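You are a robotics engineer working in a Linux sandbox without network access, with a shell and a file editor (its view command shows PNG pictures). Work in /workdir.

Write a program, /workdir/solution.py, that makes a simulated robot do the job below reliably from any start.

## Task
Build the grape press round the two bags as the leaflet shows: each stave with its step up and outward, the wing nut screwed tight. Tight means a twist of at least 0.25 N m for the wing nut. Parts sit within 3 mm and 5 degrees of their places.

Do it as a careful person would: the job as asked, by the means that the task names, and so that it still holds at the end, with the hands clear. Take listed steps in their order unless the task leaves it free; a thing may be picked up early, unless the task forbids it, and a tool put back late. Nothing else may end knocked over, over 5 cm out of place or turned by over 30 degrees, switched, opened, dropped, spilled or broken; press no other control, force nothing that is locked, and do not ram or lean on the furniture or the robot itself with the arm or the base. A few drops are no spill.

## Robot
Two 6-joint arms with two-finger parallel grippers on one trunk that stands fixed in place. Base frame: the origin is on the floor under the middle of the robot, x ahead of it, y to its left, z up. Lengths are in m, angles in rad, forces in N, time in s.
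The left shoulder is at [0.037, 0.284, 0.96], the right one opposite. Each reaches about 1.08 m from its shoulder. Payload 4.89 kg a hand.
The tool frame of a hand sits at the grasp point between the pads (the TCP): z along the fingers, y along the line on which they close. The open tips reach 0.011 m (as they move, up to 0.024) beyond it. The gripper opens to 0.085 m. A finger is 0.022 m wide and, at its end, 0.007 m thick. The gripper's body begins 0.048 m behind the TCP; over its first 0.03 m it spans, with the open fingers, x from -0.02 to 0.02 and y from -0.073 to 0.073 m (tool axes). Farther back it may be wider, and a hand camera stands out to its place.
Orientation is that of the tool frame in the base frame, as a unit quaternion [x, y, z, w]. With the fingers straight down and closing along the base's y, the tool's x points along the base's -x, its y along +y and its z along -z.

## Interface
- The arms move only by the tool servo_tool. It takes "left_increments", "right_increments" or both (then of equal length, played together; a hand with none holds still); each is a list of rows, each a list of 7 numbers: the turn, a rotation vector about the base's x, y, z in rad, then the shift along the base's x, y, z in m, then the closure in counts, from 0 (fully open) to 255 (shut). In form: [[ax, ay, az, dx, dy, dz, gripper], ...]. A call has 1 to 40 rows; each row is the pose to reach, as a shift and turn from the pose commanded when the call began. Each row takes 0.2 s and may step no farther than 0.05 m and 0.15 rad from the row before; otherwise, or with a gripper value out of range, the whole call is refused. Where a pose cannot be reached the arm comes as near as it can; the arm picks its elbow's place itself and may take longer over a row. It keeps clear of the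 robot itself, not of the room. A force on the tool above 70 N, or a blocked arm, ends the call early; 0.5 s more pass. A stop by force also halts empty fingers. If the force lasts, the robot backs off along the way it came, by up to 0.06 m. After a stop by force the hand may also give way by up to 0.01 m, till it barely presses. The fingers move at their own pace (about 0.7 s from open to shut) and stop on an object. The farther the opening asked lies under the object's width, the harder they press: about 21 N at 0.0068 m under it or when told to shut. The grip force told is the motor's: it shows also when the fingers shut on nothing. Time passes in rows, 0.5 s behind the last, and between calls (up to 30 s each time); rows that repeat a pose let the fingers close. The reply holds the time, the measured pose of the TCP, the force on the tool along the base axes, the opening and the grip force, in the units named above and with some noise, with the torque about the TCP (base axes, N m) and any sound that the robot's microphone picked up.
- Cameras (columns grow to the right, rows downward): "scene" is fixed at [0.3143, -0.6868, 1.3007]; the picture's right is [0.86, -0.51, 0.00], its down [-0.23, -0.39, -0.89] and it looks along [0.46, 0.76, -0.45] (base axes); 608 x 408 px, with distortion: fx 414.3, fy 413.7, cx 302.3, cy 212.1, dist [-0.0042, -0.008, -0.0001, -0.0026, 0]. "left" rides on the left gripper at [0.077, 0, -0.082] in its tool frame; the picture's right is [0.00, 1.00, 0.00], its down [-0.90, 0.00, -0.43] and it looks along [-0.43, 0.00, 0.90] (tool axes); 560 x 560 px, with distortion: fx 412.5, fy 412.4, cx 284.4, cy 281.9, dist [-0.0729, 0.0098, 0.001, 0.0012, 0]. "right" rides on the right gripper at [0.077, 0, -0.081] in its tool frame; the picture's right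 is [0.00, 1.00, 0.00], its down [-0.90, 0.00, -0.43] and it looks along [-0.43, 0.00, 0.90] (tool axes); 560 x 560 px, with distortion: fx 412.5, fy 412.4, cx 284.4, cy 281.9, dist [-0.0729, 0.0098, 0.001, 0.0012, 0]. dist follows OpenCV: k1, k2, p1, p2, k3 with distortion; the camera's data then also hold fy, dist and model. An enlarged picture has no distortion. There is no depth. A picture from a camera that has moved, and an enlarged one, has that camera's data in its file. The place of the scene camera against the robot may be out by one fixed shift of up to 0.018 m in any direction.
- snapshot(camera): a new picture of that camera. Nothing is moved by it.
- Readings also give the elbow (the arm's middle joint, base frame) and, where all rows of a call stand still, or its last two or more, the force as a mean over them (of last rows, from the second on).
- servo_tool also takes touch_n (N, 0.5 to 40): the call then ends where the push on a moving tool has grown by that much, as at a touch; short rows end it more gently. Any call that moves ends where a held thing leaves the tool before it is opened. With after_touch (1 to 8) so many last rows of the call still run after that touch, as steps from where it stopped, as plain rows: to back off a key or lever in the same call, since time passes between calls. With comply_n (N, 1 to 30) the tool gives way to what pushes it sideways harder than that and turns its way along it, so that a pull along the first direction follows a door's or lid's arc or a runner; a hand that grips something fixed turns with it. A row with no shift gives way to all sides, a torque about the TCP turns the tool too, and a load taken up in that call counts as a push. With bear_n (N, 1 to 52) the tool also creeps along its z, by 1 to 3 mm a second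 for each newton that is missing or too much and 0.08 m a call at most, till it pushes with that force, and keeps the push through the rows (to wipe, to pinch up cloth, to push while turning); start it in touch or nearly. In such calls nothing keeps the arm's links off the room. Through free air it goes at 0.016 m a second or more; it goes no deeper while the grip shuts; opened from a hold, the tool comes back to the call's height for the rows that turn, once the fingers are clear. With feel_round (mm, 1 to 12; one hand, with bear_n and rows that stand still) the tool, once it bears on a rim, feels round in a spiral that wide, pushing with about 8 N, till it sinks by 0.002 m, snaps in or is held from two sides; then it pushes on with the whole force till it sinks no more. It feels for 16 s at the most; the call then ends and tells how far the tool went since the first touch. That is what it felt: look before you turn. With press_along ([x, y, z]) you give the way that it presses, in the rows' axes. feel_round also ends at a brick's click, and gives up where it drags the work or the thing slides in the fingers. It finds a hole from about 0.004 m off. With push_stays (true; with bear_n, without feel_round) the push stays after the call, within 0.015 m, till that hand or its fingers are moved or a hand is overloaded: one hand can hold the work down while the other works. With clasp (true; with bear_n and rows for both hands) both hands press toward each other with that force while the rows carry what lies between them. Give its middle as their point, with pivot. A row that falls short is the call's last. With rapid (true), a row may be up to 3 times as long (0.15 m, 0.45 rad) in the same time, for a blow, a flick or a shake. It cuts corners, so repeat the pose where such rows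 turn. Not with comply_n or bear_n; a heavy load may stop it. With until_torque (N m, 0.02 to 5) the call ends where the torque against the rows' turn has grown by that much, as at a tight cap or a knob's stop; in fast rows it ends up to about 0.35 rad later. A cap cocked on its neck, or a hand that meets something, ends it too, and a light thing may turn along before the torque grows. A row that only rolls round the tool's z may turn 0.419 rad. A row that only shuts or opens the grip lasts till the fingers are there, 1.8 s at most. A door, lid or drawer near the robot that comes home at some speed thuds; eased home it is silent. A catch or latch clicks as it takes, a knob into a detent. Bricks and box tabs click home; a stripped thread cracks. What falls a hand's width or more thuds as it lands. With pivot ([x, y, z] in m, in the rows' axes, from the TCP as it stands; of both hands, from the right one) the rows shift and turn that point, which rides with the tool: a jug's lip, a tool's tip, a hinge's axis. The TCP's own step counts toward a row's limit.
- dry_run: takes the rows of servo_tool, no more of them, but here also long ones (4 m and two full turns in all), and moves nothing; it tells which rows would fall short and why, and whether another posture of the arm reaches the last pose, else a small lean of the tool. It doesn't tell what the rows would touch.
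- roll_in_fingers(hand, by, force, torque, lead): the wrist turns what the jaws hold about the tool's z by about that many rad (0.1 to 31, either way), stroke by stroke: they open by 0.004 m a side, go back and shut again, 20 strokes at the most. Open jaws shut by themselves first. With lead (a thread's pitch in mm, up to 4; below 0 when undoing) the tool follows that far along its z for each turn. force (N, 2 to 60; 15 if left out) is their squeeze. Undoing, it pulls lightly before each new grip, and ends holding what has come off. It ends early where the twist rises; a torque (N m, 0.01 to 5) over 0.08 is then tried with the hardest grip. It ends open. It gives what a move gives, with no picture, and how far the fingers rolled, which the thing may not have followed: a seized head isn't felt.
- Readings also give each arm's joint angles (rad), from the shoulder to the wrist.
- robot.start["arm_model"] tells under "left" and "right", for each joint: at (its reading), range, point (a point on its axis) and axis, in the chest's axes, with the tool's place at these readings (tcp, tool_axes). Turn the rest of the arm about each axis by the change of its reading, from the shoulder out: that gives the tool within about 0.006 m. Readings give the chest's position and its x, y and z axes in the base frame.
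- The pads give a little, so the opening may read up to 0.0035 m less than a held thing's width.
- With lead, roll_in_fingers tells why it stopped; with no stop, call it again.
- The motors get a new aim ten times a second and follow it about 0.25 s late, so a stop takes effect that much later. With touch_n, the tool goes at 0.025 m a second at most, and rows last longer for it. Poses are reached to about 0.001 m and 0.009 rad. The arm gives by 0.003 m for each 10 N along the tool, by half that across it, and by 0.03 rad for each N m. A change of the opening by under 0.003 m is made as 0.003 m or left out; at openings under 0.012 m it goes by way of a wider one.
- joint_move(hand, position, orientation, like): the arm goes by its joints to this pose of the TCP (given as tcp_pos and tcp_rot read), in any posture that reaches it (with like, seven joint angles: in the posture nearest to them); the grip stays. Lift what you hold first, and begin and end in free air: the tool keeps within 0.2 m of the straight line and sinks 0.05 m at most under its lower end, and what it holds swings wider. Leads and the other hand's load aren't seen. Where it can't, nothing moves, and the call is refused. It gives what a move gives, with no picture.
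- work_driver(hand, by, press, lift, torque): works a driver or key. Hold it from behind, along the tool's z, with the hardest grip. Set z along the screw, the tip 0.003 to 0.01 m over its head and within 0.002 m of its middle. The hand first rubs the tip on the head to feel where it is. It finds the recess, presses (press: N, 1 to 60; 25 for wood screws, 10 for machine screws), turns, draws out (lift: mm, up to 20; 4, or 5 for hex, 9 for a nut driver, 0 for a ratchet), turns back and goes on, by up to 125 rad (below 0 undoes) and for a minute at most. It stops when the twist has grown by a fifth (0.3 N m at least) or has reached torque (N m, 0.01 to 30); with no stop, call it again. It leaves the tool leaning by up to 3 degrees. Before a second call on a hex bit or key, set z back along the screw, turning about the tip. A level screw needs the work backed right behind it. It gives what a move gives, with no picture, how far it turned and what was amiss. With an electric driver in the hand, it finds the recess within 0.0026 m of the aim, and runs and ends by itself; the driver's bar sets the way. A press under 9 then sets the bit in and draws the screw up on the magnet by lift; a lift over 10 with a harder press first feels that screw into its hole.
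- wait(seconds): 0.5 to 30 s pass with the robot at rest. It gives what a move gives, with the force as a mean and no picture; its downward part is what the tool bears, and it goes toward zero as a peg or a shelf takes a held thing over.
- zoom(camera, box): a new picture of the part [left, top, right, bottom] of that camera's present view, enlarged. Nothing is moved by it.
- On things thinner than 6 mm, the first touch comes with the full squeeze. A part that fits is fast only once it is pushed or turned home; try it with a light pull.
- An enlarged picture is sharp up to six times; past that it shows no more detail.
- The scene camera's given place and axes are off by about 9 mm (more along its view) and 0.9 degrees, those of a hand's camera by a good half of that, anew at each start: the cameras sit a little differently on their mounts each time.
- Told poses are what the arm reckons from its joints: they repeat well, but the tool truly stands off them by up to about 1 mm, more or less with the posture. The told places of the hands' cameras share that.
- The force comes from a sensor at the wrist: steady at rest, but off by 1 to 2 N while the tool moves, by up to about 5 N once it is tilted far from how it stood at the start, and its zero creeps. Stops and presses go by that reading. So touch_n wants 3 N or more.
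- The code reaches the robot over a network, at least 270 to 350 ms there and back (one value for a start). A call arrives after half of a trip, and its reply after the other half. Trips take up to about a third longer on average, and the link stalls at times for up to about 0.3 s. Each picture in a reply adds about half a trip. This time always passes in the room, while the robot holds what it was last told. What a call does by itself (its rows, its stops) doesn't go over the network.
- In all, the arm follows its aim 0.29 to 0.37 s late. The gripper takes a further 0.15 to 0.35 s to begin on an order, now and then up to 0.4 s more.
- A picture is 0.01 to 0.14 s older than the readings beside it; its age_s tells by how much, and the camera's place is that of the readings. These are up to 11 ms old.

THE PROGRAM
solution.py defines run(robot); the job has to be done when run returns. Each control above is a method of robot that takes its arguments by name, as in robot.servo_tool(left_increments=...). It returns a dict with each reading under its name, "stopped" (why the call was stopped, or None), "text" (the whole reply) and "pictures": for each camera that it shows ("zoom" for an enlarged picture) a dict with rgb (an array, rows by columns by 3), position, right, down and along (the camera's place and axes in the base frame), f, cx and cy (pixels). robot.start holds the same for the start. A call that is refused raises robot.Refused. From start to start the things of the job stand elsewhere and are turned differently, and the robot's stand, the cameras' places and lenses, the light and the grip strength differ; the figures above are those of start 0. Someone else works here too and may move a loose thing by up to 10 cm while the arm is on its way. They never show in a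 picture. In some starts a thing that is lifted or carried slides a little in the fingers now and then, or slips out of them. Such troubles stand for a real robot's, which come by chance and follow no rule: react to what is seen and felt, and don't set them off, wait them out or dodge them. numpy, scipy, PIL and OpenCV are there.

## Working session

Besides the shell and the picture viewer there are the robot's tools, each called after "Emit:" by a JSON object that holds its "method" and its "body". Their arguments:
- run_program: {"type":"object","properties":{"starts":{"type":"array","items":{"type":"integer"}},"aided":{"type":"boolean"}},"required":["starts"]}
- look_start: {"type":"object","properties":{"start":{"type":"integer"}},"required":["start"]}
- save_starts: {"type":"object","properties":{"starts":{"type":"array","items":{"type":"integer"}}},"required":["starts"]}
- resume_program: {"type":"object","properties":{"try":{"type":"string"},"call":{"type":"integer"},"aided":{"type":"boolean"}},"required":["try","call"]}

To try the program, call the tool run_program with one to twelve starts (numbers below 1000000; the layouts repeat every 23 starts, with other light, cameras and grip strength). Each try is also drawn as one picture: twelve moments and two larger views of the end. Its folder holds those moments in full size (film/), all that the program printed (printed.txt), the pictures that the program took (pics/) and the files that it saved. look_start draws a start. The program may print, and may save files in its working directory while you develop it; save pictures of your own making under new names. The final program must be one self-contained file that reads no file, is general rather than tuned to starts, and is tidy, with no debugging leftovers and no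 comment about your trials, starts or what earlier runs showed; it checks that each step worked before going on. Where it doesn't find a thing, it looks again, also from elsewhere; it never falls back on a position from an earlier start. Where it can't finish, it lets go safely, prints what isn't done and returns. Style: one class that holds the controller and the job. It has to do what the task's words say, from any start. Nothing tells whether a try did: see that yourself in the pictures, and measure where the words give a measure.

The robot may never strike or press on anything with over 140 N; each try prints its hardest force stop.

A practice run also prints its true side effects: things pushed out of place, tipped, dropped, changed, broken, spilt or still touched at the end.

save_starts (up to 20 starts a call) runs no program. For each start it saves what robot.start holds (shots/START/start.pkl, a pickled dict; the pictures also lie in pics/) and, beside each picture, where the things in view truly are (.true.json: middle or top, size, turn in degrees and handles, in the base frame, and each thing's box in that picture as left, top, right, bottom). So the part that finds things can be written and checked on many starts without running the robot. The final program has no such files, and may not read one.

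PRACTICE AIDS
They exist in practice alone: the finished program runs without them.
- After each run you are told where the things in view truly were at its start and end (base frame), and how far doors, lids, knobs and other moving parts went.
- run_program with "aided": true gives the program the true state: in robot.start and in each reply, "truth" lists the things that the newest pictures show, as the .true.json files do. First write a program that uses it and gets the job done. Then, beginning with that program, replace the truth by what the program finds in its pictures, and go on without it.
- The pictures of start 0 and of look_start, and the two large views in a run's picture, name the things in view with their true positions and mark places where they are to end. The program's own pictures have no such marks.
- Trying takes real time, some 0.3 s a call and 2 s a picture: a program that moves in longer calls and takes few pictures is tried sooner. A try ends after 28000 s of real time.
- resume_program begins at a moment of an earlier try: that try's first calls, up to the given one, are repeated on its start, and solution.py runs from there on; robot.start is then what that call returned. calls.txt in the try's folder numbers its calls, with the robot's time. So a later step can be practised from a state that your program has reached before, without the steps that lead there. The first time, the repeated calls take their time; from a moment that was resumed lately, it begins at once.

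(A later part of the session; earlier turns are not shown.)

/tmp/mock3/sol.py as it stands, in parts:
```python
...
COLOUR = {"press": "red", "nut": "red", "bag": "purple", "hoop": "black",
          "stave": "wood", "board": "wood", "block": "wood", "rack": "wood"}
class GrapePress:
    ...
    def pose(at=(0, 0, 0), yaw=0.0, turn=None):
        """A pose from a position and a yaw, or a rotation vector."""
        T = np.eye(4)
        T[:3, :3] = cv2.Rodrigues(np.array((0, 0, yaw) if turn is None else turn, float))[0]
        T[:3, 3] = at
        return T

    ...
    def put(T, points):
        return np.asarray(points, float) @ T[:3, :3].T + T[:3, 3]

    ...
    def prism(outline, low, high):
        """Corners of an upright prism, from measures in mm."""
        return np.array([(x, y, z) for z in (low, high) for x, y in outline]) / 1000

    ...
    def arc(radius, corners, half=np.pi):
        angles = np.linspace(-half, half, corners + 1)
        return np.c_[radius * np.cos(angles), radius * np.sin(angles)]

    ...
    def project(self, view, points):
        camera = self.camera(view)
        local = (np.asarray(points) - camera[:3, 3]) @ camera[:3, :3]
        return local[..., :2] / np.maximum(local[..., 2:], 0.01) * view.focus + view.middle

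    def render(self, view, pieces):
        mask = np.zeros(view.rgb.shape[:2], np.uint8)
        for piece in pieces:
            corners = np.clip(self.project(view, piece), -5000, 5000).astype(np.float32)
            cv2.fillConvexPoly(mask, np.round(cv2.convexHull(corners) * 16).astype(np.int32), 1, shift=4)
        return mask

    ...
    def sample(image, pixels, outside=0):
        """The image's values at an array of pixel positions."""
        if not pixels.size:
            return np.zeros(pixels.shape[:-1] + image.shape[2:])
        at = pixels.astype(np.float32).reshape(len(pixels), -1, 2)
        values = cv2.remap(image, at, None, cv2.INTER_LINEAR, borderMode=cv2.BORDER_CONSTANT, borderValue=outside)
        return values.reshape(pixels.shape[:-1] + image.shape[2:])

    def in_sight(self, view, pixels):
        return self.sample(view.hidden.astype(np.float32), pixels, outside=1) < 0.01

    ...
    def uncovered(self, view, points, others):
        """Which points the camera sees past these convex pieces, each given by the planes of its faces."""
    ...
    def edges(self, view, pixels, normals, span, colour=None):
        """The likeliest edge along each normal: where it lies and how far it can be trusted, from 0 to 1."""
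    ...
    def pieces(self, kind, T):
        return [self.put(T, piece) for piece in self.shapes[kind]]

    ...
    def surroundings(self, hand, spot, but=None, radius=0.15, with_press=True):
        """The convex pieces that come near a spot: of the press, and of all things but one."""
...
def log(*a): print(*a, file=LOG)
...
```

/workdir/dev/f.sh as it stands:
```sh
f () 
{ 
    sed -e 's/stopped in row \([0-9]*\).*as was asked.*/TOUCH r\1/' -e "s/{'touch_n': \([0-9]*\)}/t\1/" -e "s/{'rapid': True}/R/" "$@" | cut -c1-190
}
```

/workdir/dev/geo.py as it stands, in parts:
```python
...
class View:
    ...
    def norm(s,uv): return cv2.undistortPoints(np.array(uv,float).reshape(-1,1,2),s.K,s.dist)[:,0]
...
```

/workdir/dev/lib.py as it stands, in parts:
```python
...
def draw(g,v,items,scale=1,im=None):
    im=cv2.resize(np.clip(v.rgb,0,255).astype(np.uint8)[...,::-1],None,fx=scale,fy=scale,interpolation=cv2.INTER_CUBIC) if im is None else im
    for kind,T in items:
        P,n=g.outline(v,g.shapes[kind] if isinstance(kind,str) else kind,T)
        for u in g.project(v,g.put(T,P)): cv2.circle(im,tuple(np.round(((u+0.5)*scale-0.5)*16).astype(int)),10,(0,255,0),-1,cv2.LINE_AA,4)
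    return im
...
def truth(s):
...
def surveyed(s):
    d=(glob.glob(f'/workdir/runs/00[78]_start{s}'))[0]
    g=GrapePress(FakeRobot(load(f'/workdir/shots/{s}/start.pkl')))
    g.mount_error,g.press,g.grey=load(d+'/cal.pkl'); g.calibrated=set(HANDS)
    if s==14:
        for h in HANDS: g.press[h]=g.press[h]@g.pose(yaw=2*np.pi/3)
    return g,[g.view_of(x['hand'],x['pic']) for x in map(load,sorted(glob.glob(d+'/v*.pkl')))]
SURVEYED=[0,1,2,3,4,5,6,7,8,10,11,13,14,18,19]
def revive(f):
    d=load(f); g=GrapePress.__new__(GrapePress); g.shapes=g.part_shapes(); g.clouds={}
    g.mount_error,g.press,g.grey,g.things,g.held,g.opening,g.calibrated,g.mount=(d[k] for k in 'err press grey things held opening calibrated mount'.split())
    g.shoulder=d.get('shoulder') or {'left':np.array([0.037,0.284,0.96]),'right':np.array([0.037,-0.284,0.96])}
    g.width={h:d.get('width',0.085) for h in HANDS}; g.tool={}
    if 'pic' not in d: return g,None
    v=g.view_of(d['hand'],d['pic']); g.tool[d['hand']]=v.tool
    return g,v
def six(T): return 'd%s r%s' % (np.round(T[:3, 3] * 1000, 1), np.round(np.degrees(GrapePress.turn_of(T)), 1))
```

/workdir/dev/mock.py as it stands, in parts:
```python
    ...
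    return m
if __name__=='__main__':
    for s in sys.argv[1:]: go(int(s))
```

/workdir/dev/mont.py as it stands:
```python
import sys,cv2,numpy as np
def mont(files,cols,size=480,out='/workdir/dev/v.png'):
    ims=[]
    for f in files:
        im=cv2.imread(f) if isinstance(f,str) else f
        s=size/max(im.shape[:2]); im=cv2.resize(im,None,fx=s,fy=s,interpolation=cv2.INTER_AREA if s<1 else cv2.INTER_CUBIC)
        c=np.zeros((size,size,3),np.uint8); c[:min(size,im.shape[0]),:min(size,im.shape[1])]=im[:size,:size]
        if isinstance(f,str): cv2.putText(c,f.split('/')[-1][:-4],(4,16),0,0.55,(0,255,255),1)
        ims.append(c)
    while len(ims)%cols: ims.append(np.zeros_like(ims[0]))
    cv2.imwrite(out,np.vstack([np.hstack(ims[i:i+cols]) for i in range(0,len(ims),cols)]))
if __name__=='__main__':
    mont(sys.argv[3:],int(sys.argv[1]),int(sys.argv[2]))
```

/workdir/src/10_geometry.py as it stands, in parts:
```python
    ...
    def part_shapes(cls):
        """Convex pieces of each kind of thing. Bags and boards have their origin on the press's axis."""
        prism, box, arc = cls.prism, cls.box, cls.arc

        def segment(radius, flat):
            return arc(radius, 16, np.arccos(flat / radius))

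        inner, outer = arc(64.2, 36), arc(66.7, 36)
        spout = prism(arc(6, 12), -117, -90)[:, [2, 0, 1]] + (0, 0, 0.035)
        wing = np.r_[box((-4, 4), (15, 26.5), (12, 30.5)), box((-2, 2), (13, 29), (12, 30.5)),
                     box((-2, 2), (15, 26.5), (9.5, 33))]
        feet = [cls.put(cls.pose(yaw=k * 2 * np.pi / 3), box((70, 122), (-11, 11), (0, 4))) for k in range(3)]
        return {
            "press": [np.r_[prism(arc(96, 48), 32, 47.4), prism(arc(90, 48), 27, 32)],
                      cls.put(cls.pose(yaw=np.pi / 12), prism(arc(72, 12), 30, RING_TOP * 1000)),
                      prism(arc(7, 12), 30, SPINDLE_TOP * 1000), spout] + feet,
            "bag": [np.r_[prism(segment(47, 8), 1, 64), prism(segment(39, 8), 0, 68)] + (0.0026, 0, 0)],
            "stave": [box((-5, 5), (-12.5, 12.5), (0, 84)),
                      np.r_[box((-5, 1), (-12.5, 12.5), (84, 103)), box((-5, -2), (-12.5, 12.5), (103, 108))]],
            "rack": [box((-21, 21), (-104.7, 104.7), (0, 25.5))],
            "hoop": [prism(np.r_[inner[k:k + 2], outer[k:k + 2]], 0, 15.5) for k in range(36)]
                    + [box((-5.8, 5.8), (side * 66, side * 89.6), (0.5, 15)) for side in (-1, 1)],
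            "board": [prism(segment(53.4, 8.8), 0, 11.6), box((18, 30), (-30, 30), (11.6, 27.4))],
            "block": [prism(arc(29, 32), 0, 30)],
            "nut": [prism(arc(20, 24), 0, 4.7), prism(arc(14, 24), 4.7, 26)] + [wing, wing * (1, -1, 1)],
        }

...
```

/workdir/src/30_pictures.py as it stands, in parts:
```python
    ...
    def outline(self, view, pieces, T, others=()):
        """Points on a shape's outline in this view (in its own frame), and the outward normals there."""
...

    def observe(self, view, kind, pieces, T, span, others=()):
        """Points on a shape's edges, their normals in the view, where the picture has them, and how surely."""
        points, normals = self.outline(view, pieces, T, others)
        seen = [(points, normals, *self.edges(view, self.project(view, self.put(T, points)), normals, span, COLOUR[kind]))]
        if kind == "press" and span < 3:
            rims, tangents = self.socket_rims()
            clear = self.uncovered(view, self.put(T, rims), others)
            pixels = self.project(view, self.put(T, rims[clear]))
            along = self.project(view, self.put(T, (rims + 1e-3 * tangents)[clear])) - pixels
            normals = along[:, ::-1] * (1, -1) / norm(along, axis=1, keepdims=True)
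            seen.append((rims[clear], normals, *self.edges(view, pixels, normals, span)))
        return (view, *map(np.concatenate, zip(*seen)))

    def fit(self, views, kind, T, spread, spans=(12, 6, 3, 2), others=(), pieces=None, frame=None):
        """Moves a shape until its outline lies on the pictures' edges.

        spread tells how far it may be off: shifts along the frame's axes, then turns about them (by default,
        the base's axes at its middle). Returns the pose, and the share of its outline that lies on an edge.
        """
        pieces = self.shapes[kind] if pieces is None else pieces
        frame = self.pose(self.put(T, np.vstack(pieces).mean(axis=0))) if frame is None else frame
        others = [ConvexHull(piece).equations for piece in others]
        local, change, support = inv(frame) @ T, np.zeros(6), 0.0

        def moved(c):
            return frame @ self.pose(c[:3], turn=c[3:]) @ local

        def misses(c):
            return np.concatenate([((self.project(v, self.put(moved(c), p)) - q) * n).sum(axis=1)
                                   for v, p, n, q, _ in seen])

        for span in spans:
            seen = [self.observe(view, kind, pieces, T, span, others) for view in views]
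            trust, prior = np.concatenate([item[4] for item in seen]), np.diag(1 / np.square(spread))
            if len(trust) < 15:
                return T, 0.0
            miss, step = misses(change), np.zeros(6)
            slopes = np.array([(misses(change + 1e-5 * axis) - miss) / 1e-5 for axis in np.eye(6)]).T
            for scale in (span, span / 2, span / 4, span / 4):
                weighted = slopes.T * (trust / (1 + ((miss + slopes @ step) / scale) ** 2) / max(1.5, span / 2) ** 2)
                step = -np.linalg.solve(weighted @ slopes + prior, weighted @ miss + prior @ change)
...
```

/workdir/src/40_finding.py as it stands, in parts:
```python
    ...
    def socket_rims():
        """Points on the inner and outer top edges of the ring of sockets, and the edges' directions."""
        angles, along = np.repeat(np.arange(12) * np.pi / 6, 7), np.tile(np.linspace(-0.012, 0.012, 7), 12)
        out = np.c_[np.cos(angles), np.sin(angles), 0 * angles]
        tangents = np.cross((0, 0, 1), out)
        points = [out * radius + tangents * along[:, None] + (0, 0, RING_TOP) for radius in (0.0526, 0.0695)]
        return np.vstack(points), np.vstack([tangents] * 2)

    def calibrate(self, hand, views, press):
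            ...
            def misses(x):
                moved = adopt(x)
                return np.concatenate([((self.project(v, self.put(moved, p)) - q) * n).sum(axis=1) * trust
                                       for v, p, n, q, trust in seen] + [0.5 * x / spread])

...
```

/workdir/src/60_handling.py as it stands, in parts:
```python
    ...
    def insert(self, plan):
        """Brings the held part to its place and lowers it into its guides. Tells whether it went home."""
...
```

View /workdir/dev/v.png

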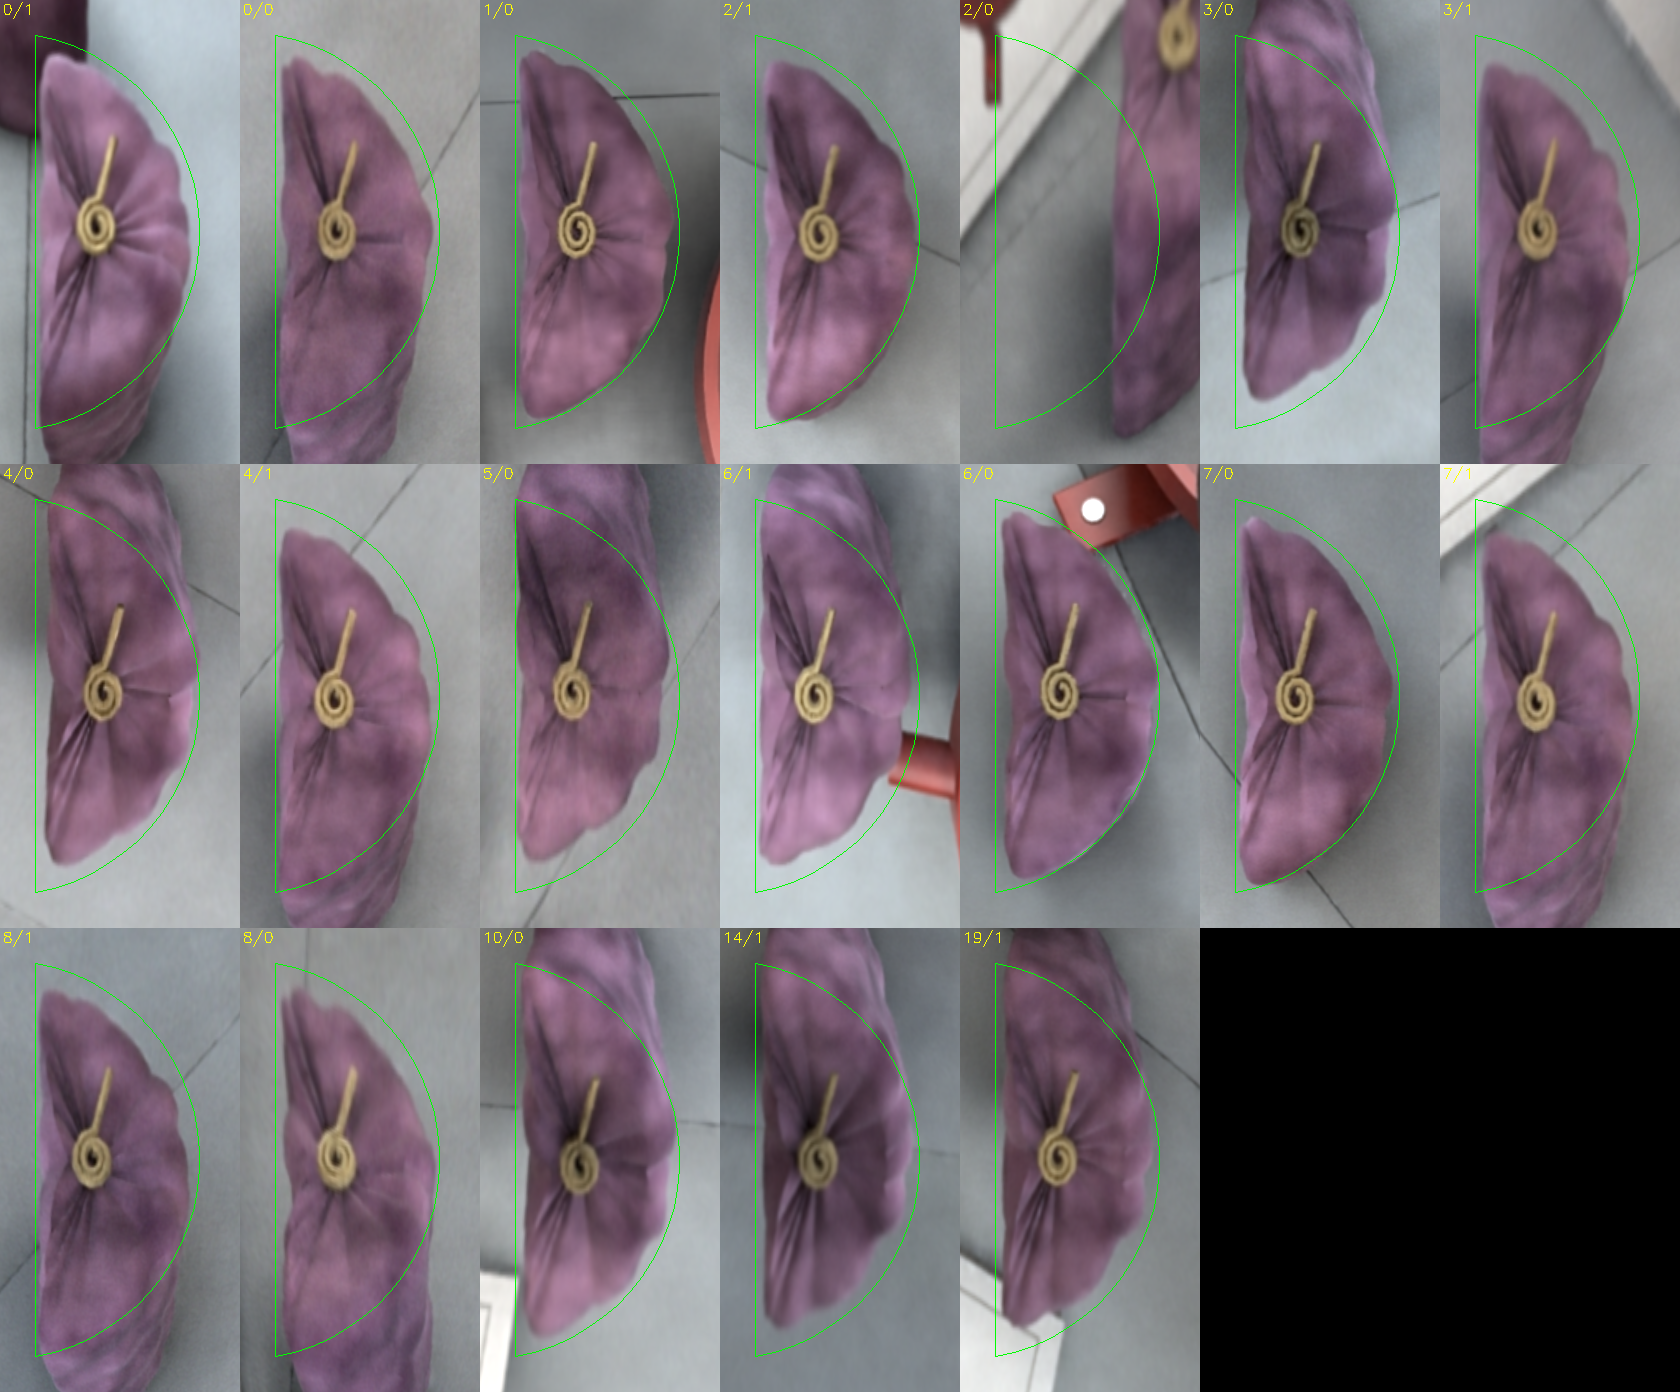

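```bash
cd /workdir; cat > dev/bagba.py <<'E'
from lib import *
import re
def data():
    out=[]
    for s in SURVEYED:
        g,vs=surveyed(s); g.things=[Record(kind=k,pose=T) for k,T in truth(s) if k=='stave']
        for k,T in truth(s):
            if k=='bag':
                oth=[ConvexHull(p).equations for p in g.surroundings('left',T[:3,3])+[p for k2,T2 in truth(s) if k2=='bag' and not np.allclose(T,T2) for p in g.pieces('bag',T2)]]
                for v in vs[2:]:
                    c=g.put(T,[(0.03,0,0.04)])
                    if g.in_sight(v,g.project(v,c))[0] and norm(v.told[:3,3]-c[0])<0.55: out.append((g,v,T,oth,False))
    for s in (0,1,2,3,4,5,6,7,8,10,14,19):
        L=open(f'/workdir/runs/012_start{s}/log.txt').read(); bags=[T for k,T in truth(s) if k=='bag']
        for m in re.finditer(r'TAKE #(\d+) bag \[ *(\d+)\. +(-?\d+)\.',L):
            g,v=revive(f'/workdir/runs/012_start{s}/v%03d.pkl'%(int(m.group(1))+2)); p=np.array([int(m.group(2)),int(m.group(3))])/1000
            k=int(np.argmin([norm(T[:2,3]-p) for T in bags])); T=bags[k]
            if norm(T[:2,3]-p)<0.01 and (s,k)!=(2,0): out.append((g,v,T,[],True))
    return out
U=np.sin(np.linspace(-np.pi/2,np.pi/2,21))
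def shape(x):
    p,q=x[-2:]
    return np.vstack([np.c_[f+d*(1-abs(U)**p)**q,h*U,z+0*U] for z,f,d,h in x[:-2].reshape(-1,4)])/1000
if __name__=='__main__':
    D=data(); print(len(D),sum(d[4] for d in D))
    x0=np.array([0.5,12,34,42, 6,10.5,38.5,46, 30,10,39,47, 55,10.5,38,46, 63,12,35,43, 67,17,20,25, 2,0.7],float); x=x0.copy()
    for span in (6,4,3,3,3):
        obs=[]; V=shape(x)
        for g,v,T,oth,close in D:
            px=g.project(v,g.put(T,V)); a=cv2.convexHull(px.astype(np.float32),returnPoints=False)[:,0]; b=np.roll(a,-1)
            L=norm(px[b]-px[a],axis=1); ends=np.cumsum(L); mk=np.linspace(0,ends[-1],160 if close else 50,endpoint=False)+0.3; e=np.minimum(np.searchsorted(ends,mk),len(a)-1); w=((ends[e]-mk)/L[e])[:,None]
            P=V[a[e]]*w+V[b[e]]*(1-w); n=(px[b]-px[a])[e][:,::-1]*(1,-1)/L[e][:,None]; u=g.project(v,g.put(T,P))
            k=g.in_sight(v,u)&g.uncovered(v,g.put(T,P),oth)
            if k.sum()<5: continue
            q,tr=g.edges(v,u[k],n[k],span*(2.5 if close else 1),'purple'); sc=norm(g.put(T,P[k])-v.told[:3,3],axis=1)/0.412
            obs.append((g,v,T,a[e][k],b[e][k],w[k],n[k],q,tr*sc))
        def res(x):
            V=shape(x); return np.concatenate([((g.project(v,g.put(T,V[a]*w+V[b]*(1-w)))-q)*n).sum(1)*tr for g,v,T,a,b,w,n,q,tr in obs]+[(x-x0)*0.5])
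        r=least_squares(res,x,loss='soft_l1',f_scale=0.7,max_nfev=6); x=r.x; print(np.median(abs(r.fun)),np.round(x[-2:],2))
    print(np.round(x[:-2].reshape(-1,4),1))
E
cd dev; time python3 bagba.py
```

```text
110 18
1.139725015645997 [2.03 0.59]
0.6373818361756788 [1.77 0.51]
0.6124736685781329 [1.83 0.53]
0.6002324983384627 [1.82 0.52]
0.6126066903667091 [1.83 0.52]
[[ 1.6 10.8 37.1 44.9]
 [ 3.6 10.7 37.2 46.8]
 [24.4 10.6 38.7 46.7]
 [62.1 10.  38.7 46.4]
 [64.6 11.1 35.9 45.3]
 [66.6 12.7 20.  25.4]]/workdir/dev/bagba.py:23: RuntimeWarning: divide by zero encountered in power
  return np.vstack([np.c_[f+d*(1-abs(U)**p)**q,h*U,z+0*U] for z,f,d,h in x[:-2].reshape(-1,4)])/1000
sol:82: RuntimeWarning: invalid value encountered in matmul
sol:349: RuntimeWarning: invalid value encountered in matmul

real	0m5.274s
user	0m6.690s
sys	0m1.042s
```

```bash
cd /workdir/dev; cat > tieba.py <<'E'
from bagba import *
G=GrapePress
def tie(x):
    cx,cy,r,z0,z1,ax,ay,az,bx,by,bz,w=x
    ring=G.prism(G.arc(r,16)[:-1]+(cx,cy),z0,z1); c=G.arc(w,6)[:-1]
    tail=np.r_[G.prism(c+(ax,ay),az-w/2,az+w/2),G.prism(c+(bx,by),bz-w/2,bz+w/2)]
    return [ring,tail]
D=[d for d in data() if d[4]]
x0=np.array([24.3,0,4.7,64,67,25.3,-6,66,28.6,-21,66,1.0]); x=x0.copy(); N=len(D); c=np.zeros((N,3))
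def poses(c): return [d[2]@G.pose((k[0]/1000+0.03,k[1]/1000,0),np.radians(k[2]))@G.pose((-0.03,0,0)) for d,k in zip(D,c)]
for span in (8,6,4,3,2,2):
    obs=[]; Vs=tie(x); V=np.vstack(Vs)
    for i,((g,v,_,_,_),T) in enumerate(zip(D,poses(c))):
        off=0; body=g.render(v,[g.put(T,p) for p in Vs]).astype(np.float32)
        for piece in Vs:
            px=g.project(v,g.put(T,piece)); a=cv2.convexHull(px.astype(np.float32),returnPoints=False)[:,0]; b=np.roll(a,-1)
            L=norm(px[b]-px[a],axis=1); ends=np.cumsum(L); mk=np.linspace(0,ends[-1],50,endpoint=False)+0.1; e=np.minimum(np.searchsorted(ends,mk),len(a)-1); w=((ends[e]-mk)/L[e])[:,None]
            P=piece[a[e]]*w+piece[b[e]]*(1-w); n=(px[b]-px[a])[e][:,::-1]*(1,-1)/L[e][:,None]; u=g.project(v,g.put(T,P))
            k=g.sample(body,u+2.5*n)<0.3
            q,tr=g.edges(v,u[k],n[k],span,'wood'); obs.append((i,a[e][k]+off,b[e][k]+off,w[k],n[k],q,tr)); off+=len(piece)
    def res(y):
        V=np.vstack(tie(y[:12])); Ts=poses(y[12:].reshape(-1,3))
        return np.concatenate([((D[i][0].project(D[i][1],G.put(Ts[i],V[a]*w+V[b]*(1-w)))-q)*n).sum(1)*tr for i,a,b,w,n,q,tr in obs]+[(y[:12]-x0)*0.3,y[12:]*1.0])
    r=least_squares(res,np.r_[x,c.ravel()],loss='soft_l1',f_scale=0.7,max_nfev=6); x=r.x[:12]; c=r.x[12:].reshape(-1,3); print(np.median(abs(r.fun)),np.mean(np.concatenate([o[-1] for o in obs])),np.round(x,2))
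print(np.round(c.T,1))
E
time python3 tieba.py 2>&1 | grep -v Warn
```

```text
0.5809860744463445 0.96175915 [ 24.01  -0.02   4.65  64.54  68.22  24.43  -6.14  66.51  28.31 -20.82  66.9    0.68]
0.40518492619946145 0.9802196 [ 24.01   0.04   4.67  64.46  68.28  24.29  -6.15  66.38  28.28 -20.99  67.09   0.75]
0.3738772251802308 0.9789118 [ 24.01   0.1    4.68  64.52  68.26  24.38  -6.41  66.32  28.28 -21.07  67.16   0.75]
0.3602852165581835 0.9703517 [ 24.02   0.16   4.67  64.59  68.27  24.35  -6.21  66.38  28.29 -21.1   67.18   0.74]
0.339570897705373 0.95654577 [ 24.03   0.24   4.67  64.78  68.23  24.31  -5.99  66.41  28.28 -21.12  67.26   0.74]
0.3346724657444531 0.9514053 [ 24.03   0.29   4.67  64.84  68.2   24.35  -6.17  66.46  28.29 -21.12  67.27   0.74]
[[-0.3 -0.  -0.   0.5  0.8  0.3  1.6 -0.7 -1.3 -0.7  0.7 -0.6 -0.2 -1.3 -0.2  0.7  0.3  0.2]
 [-1.8 -0.2 -0.1  0.8 -0.1 -0.7 -0.3  1.  -0.8  0.3 -0.4  0.7  1.6 -0.4 -1.   1.9  0.5 -0. ]
 [ 0.1  0.6 -0.4 -1.3  0.2 -0.4 -0.   0.6 -0.1  0.6 -0.7  0.1  0.2  0.   1.  -0.5 -0.3  0.6]]
real	0m4.785s
user	0m7.401s
sys	0m0.399s
```

```bash
cd /workdir; cp -r src /tmp/src_012; python3 - <<'E'
def sub(p,a,b):
    s=open(p).read(); assert s.count(a)==1,(p,a,s.count(a)); open(p,'w').write(s.replace(a,b))
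sub('src/10_geometry.py','''        feet = [''','''        sack = arc(1, 20, np.pi / 2)
        feet = [''')
sub('src/10_geometry.py','''[np.r_[prism(segment(47, 8), 1, 64), prism(segment(39, 8), 0, 68)] + (0.0026, 0, 0)],''',
'''[np.r_[prism(sack * (38.3, 46.6) + (10.4, 0), 3.5, 62), prism(sack * (36, 45) + (11, 0), 1, 64.6),
                          prism(sack * (20, 25) + (13, 0), 0, 66.6)]],
            "tie": [prism(arc(4.7, 16) + (24, 0), 64.7, 68.2),
                    prism(np.r_[arc(0.75, 6) + (24.3, -6.3), arc(0.75, 6) + (28.3, -21.3)], 66.4, 67.2)],''')
s=open('src/30_pictures.py').read(); i=s.index('    def observe(self')
s=s[:i]+'''    def observe(self, view, kind, pieces, T, span, others=()):
        """Points on a shape's edges and their normals in the view; where the picture has them, how surely,
        and by how many pixels the real thing may depart from the shape."""
        def found(points, normals, colour, lumps=0.0):
            placed = self.put(T, points)
            slack = lumps * view.focus[0] / norm(placed - view.told[:3, 3], axis=1)
            reach = max(span, 2 * np.median(slack)) if len(slack) else span
            return points, normals, *self.edges(view, self.project(view, placed), normals, reach, colour), slack

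        seen = [found(*self.outline(view, pieces, T, others), COLOUR[kind], 0.001 * (kind == "bag"))]
        if kind == "bag" and T[2, 2] > 0.5:
            seen.append(found(*self.outline(view, self.shapes["tie"], T, others), "wood"))
        if kind == "press" and span < 3:
            rims, tangents = self.socket_rims()
            clear = self.uncovered(view, self.put(T, rims), others)
            pixels = self.project(view, self.put(T, rims[clear]))
            along = self.project(view, self.put(T, (rims + 1e-3 * tangents)[clear])) - pixels
            seen.append(found(rims[clear], along[:, ::-1] * (1, -1) / norm(along, axis=1, keepdims=True), None))
        return (view, *map(np.concatenate, zip(*seen)))

    def fit(self, views, kind, T, spread, spans=(12, 6, 3, 2), others=(), pieces=None, frame=None):
        """Moves a shape until its outline lies on the pictures' edges.

        spread tells how far it may be off: shifts along the frame's axes, then turns about them (by default,
        the base's axes at its middle). Returns the pose and its support: the share of the outline that lies on
        an edge, with more weight on the stretches that tell where the shape is.
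        """
        pieces = self.shapes[kind] if pieces is None else pieces
        frame = self.pose(self.put(T, np.vstack(pieces).mean(axis=0))) if frame is None else frame
        others = [ConvexHull(piece).equations for piece in others]
        local, change, prior = inv(frame) @ T, np.zeros(6), np.diag(1 / np.square(spread))

        def moved(c):
            return frame @ self.pose(c[:3], turn=c[3:]) @ local

        def misses(c):
            return np.concatenate([((self.project(v, self.put(moved(c), p)) - q) * n).sum(axis=1)
                                   for v, p, n, q, *_ in seen])

        for span in spans:
            seen = [self.observe(view, kind, pieces, T, span, others) for view in views]
            trust, slack = (np.concatenate([item[k] for item in seen]) for k in (4, 5))
            if len(trust) < 15:
                return T, 0.0
            miss, step = misses(change), np.zeros(6)
            slopes = np.array([(misses(change + 1e-5 * axis) - miss) / 1e-5 for axis in np.eye(6)]).T
            for scale in (span, span / 2, span / 4, span / 4):
                weights = trust / (1 + ((miss + slopes @ step) / np.maximum(scale, slack)) ** 2)
                weighted = slopes.T * weights / np.maximum(max(1.5, span / 2), 3 * slack) ** 2
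                step = -np.linalg.solve(weighted @ slopes + prior, weighted @ miss + prior @ change)
            change += step
            T = moved(change)
        on_edge = (trust > 0.25) & (abs(misses(change)) < 1.5 + slack)
        telling = norm(slopes * spread, axis=1) / (1.5 + slack)
        return T, on_edge @ telling / telling.sum()
'''
open('src/30_pictures.py','w').write(s)
sub('src/40_finding.py','for v, p, n, q, trust in seen]','for v, p, n, q, trust, _ in seen]')
E
cat > dev/inhand.py <<'E'
from lib import *
import re
def cases(kind,runs='01[2-9]'):
    for d in sorted(glob.glob(f'/workdir/runs/{runs}_start*')+glob.glob('/workdir/runs/009_start*')*(runs=='01[2-9]')):
        for blk in open(d+'/log.txt').read().split('TAKE')[1:]:
            if blk.split()[1]==kind and 'held v' in blk:
                yield d,[int(n) for n in re.findall(r'held v(\d+)',blk)],re.search(r'lean \S+ slant \S+',blk).group(0)
if __name__=='__main__':
  for d,ns,tag in cases('bag'):
    g0,v0=revive(d+'/v%03d.pkl'%ns[0]); h=v0.hand; seat=g0.held[h].seat; out=[]
    for n in ns[:2]:
        g,v=revive(d+'/v%03d.pkl'%n); held=g.held[h]; T=v.tool@seat; F=v.tool.copy(); F[:3,3]=(T@held.hold.bite)[:3,3]
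        sl=getattr(held.hold,'slant',0)
        T2,s=g.fit([v],'bag',T,eval(sys.argv[1]),(16,10,5,3,2),g.surroundings(h,F[:3,3],held.part),frame=F)
        out.append(six(inv(F)@T2@inv(T)@F)+' %.2f'%s)
    print(d[-11:],'%+d'%np.sign(seat[0,3]),tag.replace('lean ','').replace('slant ',''),re.sub(' +',' ',' | '.join(out)))
E
cd dev; python3 inhand.py '(0.0015,0.001,0.002,0.01+sl/4,0.04,0.015)'
```

```text
/009_start1 +1 7 -0 d[-1.4 0.2 -0.1] r[ 0.1 -0.1 0.2] 0.89 | d[-1.3 0.2 -0. ] r[ 0.1 0.1 -0. ] 0.88
/009_start1 -1 7 -0 d[-0.3 0.3 0.5] r[ 0.1 0.4 -0.1] 0.87 | d[-0.3 0.3 0.5] r[0. 0.2 0. ] 0.84
/009_start2 +1 7 0 d[-0.3 0.1 0.2] r[ 0.3 -0.8 -0. ] 0.81 | d[-0.6 0.3 0.2] r[ 0.2 -0.3 -0.3] 0.89
/009_start2 -1 23 -0 d[-0.2 0.3 -0. ] r[ 0.1 0.7 -0.4] 0.78 | d[ 0.1 0.3 -0.3] r[ 0.1 0.8 -0.5] 0.84
/012_start0 -1 10 7 d[-1.6 0.3 -0.2] r[ 6.7 -0.1 -0.1] 0.90 | d[-1.6 0.3 -0.3] r[ 6.6 -0. -0.1] 0.85
/012_start0 -1 7 -0 d[-1.1 -0.3 0.2] r[0.1 0.4 1.2] 0.84 | d[-0.9 -0.3 -0. ] r[0.1 0.4 1.3] 0.84
/012_start1 +1 7 0 d[-1.4 0.2 -0.1] r[ 0.1 0.1 -0.2] 0.88 | d[-1.4 0.2 0.1] r[ 0.1 0.2 -0.2] 0.91
012_start10 -1 14 -0 d[ 0.3 -0.4 0.6] r[-0.3 -0.2 -0.1] 0.88 | d[ 0.4 -0.4 0.6] r[-0.3 -0.2 -0. ] 0.84
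012_start14 -1 14 -0 d[-0.1 0.7 -0.3] r[-0.3 0. -0.4] 0.86 | d[-0.1 0.7 -0.3] r[-0.2 -0.1 -0.4] 0.86
012_start19 -1 7 0 d[-0.2 0.4 0.6] r[-0.3 -0.5 -0.5] 0.89 | d[-0. 0.3 0.5] r[-0.3 -0.6 -0.5] 0.84
/012_start2 +1 7 0 d[-0.1 0.1 0.3] r[ 0.2 -0.4 -0. ] 0.76 | d[-0.4 0.1 0. ] r[ 0.2 -0.1 -0. ] 0.84
/012_start2 +1 16 7 d[-0.9 0.7 -0.1] r[-1.2 1.2 0.8] 0.77 | d[-0.5 0.4 0.7] r[-3.1 -0.1 1.5] 0.86
/012_start3 -1 7 -0 d[-0.4 -0.5 0.6] r[-0.4 -0.8 -0. ] 0.94 | d[-0.3 -0.5 0.5] r[-0.4 -0.8 -0. ] 0.90
/012_start3 -1 14 -0 d[-1.6 -0.1 -0.2] r[0.1 0.2 0.3] 0.87 | d[-1.4 -0. -0.2] r[0.1 0. 0.4] 0.84
/012_start4 -1 7 0 d[ 0. -0.7 0.7] r[-0.4 -0.5 -0.2] 0.92 | d[ 0.1 -0.7 0.6] r[-0.3 -0.5 -0.4] 0.88
/012_start4 -1 7 -0 d[-0.5 -0.9 0.2] r[0. 0.3 0.2] 0.92 | d[-0.4 -0.8 0.2] r[ 0.1 -0.1 0.3] 0.90
/012_start5 -1 18 -0 d[0. 0.4 0.7] r[-0.3 -0.3 -0.1] 0.94 | d[-0. 0.4 0.8] r[-0.3 -0.3 -0.1] 0.89
/012_start6 -1 7 0 d[-0.5 0.3 0.6] r[-0.2 -0.2 -0.2] 0.87 | d[-0.3 0.2 0.5] r[-0.2 -0.2 -0.3] 0.86
/012_start6 +1 23 0 d[0. 1. 0.4] r[-0.3 -0.7 0. ] 0.85 | d[ 0.5 1. -0.1] r[-0.3 -0.3 0.1] 0.79
/012_start7 +1 7 0 d[ 0.4 -0.3 -0.4] r[ 0.3 -1.5 -0.1] 0.86 | d[ 0.2 -0.3 -0.5] r[ 0.3 -1.9 0.3] 0.87
/012_start7 -1 7 -0 d[-0.6 -0.1 0.4] r[ 0.2 -0.1 -0.2] 0.90 | d[-0.6 -0. 0.3] r[ 0.1 -0.1 -0.2] 0.90
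/012_start8 +1 14 -0 d[-0.7 -0.2 0.3] r[-0. 0.3 0.2] 0.90 | d[-0.5 -0.3 0.4] r[-0.1 -0.1 0.2] 0.88
/012_start8 +1 7 -0 d[-0.2 -0.4 -0.4] r[ 0.2 -0.7 -0.1] 0.84 | d[-0.1 -0.4 -0.5] r[ 0.2 -0.6 0.1] 0.81
/012_start8 +1 31 -14 d[ 1.2 -1.3 -1.2] r[-6.2 -0.1 1.1] 0.55 | d[ 0.6 -1.3 -1.1] r[-9.8 -0.3 1.2] 0.70
```

```bash
cd /workdir; . dev/f.sh; for s in 2 11; do f runs/010_start$s/log.txt | grep 'TAKE\|held\|took' | tr -s ' '; done; rm -f dev/v.png; python3 - <<'E'
import sys,re; sys.path.insert(0,'dev')
from lib import *
from mont import mont
ims=[]
for s in (2,11):
    ns=[int(n) for n in re.findall(r'held v(\d+)',open(f'runs/010_start{s}/log.txt').read())]
    g0,v0=revive(f'runs/010_start{s}/v%03d.pkl'%ns[0]); seat=g0.held[v0.hand].seat
    for n in (ns[0],ns[1],ns[3]):
        g,v=revive(f'runs/010_start{s}/v%03d.pkl'%n)
        ims.append(draw(g,v,[('hoop',v.tool@seat)],1.2))
mont(ims,3,640)
E
```

```text
TAKE #18 hoop [929. 440.] left cost 2.1 bite [ 0. 80. 9.] lean 0 slant 0 to d[ 0. 0. 118.] r[0. 0. 0.]
 took True moved d[ 0.7 -0.2 -0. ] r[ 0. -0. 0.] support 0.80
 held v24 d[-0.9 -0. 1.1] r[-0. 1. 0.] origin [-0.7 -0. 2.5] support 1.00
 held v26 d[-1.1 -0. 2.1] r[ 0. 2.1 -0. ] origin [-0.7 0. 5. ] support 0.79
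 held v27 d[ 0.4 0. -1.3] r[-0. -0.9 0. ] origin [ 0.2 -0. -2.5] support 0.76
 held v29 d[ 0.3 0. -0.4] r[-0. -0.4 0. ] origin [ 0.2 -0. -0.9] support 1.00
TAKE #18 hoop [1030. 314.] left cost 2.3 bite [ 0. 80. 9.] lean 4 slant 0 to d[ 0. 0. 118.] r[0. 0. 0.]
 took True moved d[ 0.5 -0.9 -0. ] r[0. 0. 0.] support 0.89
 held v24 d[-0.5 -0. 1.3] r[-0. 1.4 0. ] origin [-0.1 -0. 3.2] support 0.69
 held v26 d[-0.3 -0. 0.2] r[-0. 0.5 0. ] origin [-0.2 -0. 0.9] support 0.39
 held v27 d[-0. -0. 0.1] r[-0. 0.1 0. ] origin [ 0. -0. 0.1] support 0.39
 held v29 d[-0. -0. 0.1] r[-0. 0.1 0. ] origin [ 0. -0. 0.3] support 0.45
```

View /workdir/dev/v.png

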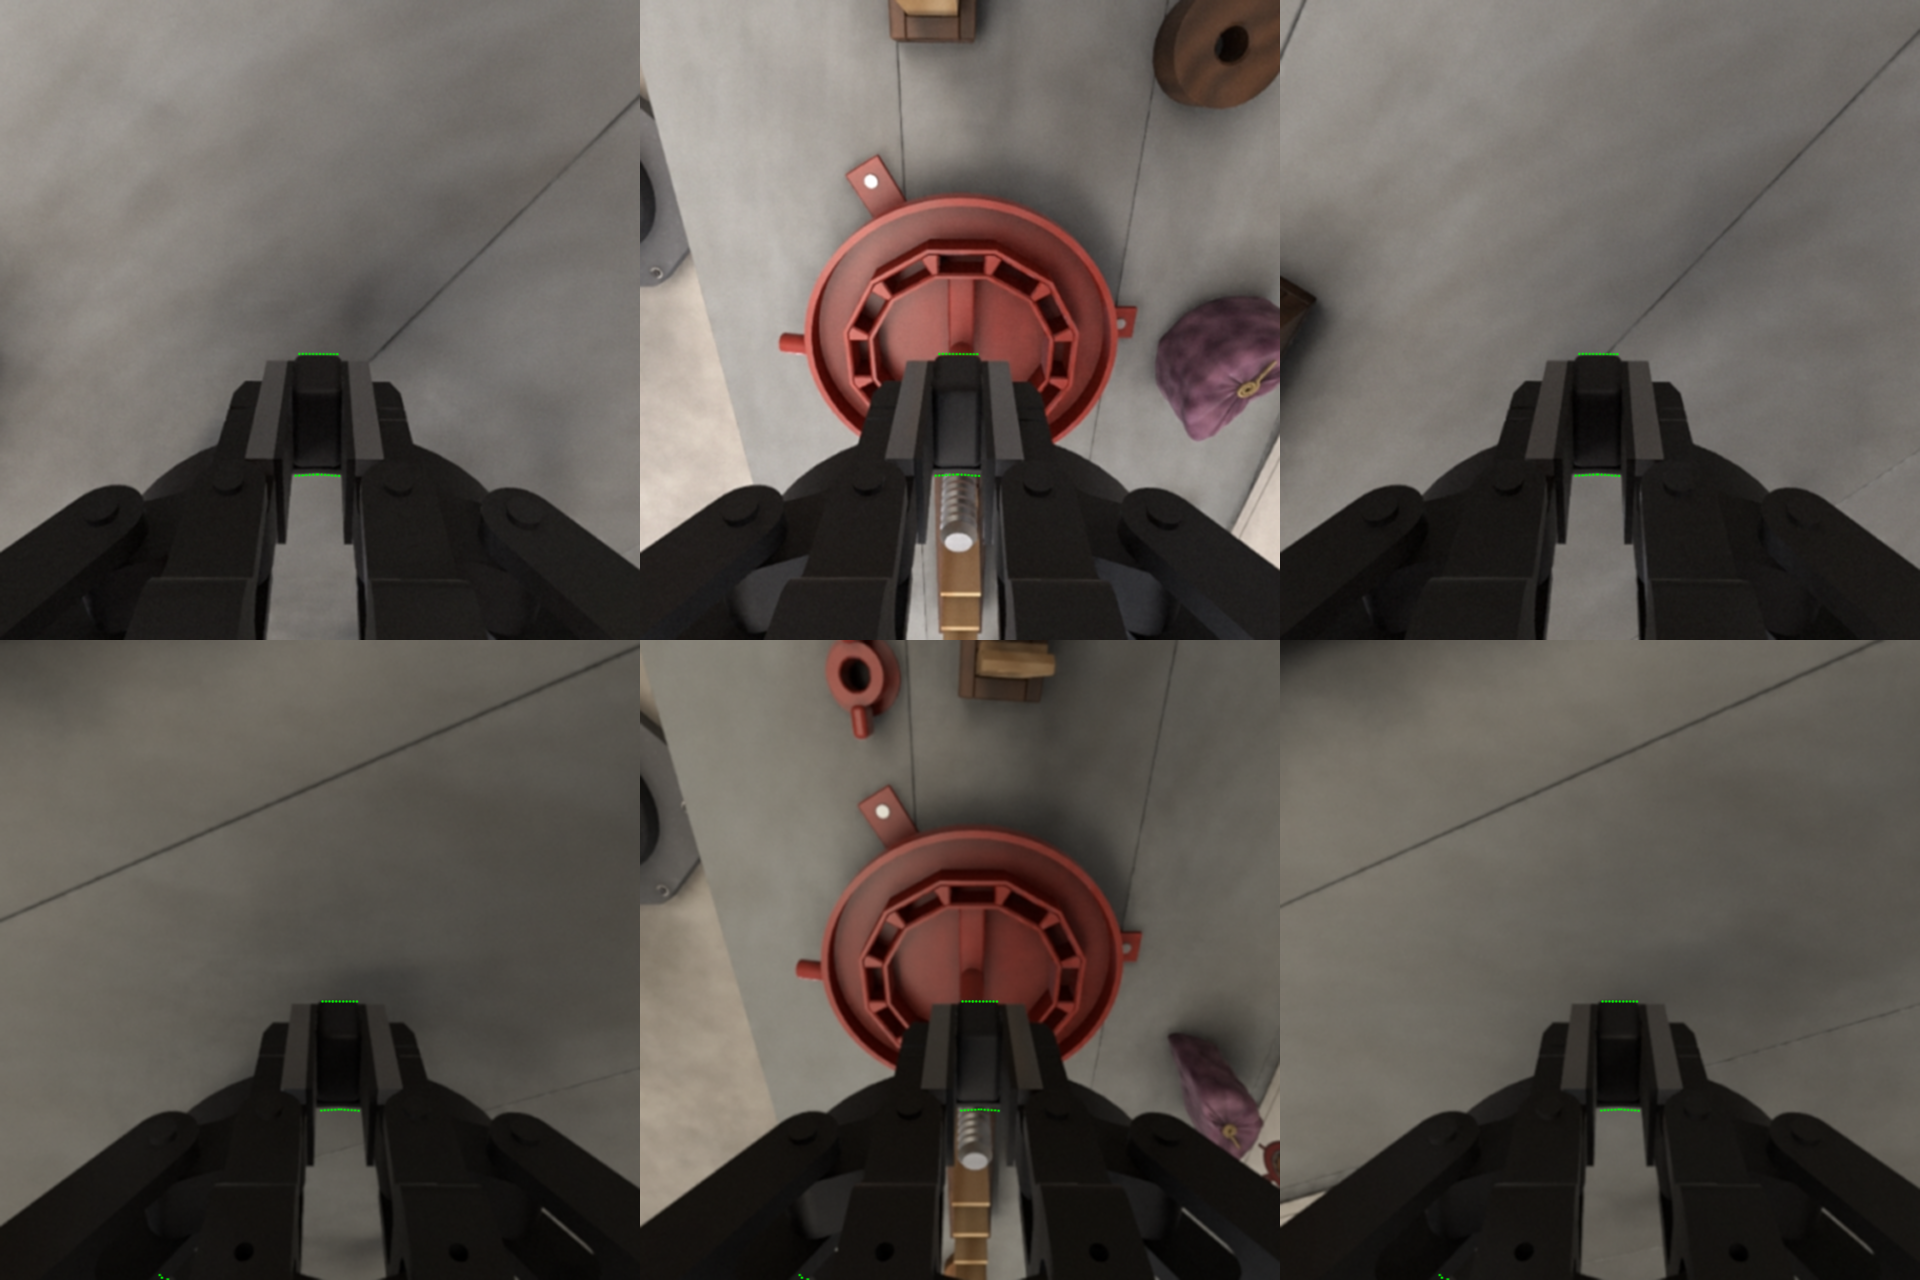

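```bash
cd /workdir; . dev/f.sh; for s in 2 6 8; do echo == $s; f runs/012_start$s/log.txt | tr -s ' ' | awk '/^TAKE/{buf=""} {buf=buf"\n"$0} /took False/{print buf}' | grep -v 'miss.*w85' | cut -c1-150;  done; grep -h -i 'thud\|sound\|short' runs/012*/log.txt | head -3 | cut -c1-300
```

```text
== 2

TAKE #30 bag [981. 22.] right cost 8.9 bite [29. 24. 56.] lean 23 slant -0 to d[ 0. 0. 34.] r[ 0. 0. 180.]
 #31 61.3s r R z121.9 miss [ 0.9 -0.9 -0.6] [0.1 0.3 0.3] F [-1.2 1.1 0.2] T [-15. -15. -11.] w59.9 
 took False moved d[ 2.1 3.5 -0. ] r[ 0. -0. -5.8] support 0.02

TAKE #38 bag [989. 81.] left cost 9.6 bite [29. 24. 56.] lean 16 slant 7 to d[ 0. 0. 34.] r[ 0. 0. 180.]
 #39 75.0s l R z118.3 miss [-0.4 -0.2 0.6] [ 0.1 0.1 -0.1] F [ 0.6 1.1 -0.2] T [-15. 9. -4.] w59.1 
 #39 75.0s r R z359.1 miss [ 0.1 0. -0.9] [ 0.1 -0.1 0. ] F [ 0.2 0.1 -0.8] T [-1. 3. -1.] w84.8 
 #41 78.7s l t6 z67.9 miss [-0.5 0. -0.7] [-0. 0.1 0.2] F [0.6 0.7 0.1] T [-10. 9. -2.] w59.1 
 #42 81.0s l z68.3 F [1.1 0.5 0.6] T [-7. 17. -2.] w41.7 
 #43 83.0s l z98.8 miss [-0.3 0.1 0.5] [-0.1 -0.1 -0. ] F [ 0.4 1. -0.6] T [-11. 4. -4.] w0.0 stopped in row 4 (left hand): the held thing left the to
 #44 85.9s l z143.7 miss [ 0.7 0.1 -0.1] [-0. 0. -0.1] F [ 0.5 0.4 -0.6] T [-3. 5. -2.] w59.6 
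 took False moved d[ 0.6 -0.3 -0. ] r[0. 0. 3.] support 0.65
== 6
== 8

TAKE #30 bag [ 681. -280.] right cost 6.1 bite [ 29. -24. 56.] lean 7 slant 0 to d[ 0. 0. 34.] r[0. 0. 0.]
 #31 64.8s r R z120.8 miss [ 0.6 -0.2 -0.1] [-0.1 -0.1 -0.3] F [-0.2 0.4 0. ] T [-4. -2. 0.] w59.2 
 #33 68.8s r t6 z67.9 miss [-0.2 0.2 -0. ] [-0.1 -0.1 0.1] F [-0.4 0.2 0.2] T [ 0. -5. -2.] w59.2 
 #34 70.8s r z67.9 F [-0.6 -0.2 0.4] T [ 5. -7. -3.] w0.0 
 #35 74.0s r z112.6 miss [ 0.2 -0.1 -0.3] [0. 0. 0.] F [-0.7 0.2 -0.5] T [ -3. -10. -1.] w59.2 
 took False moved d[-0.3 5.5 -0. ] r[ 0. 0. -1.3] support 0.73
```

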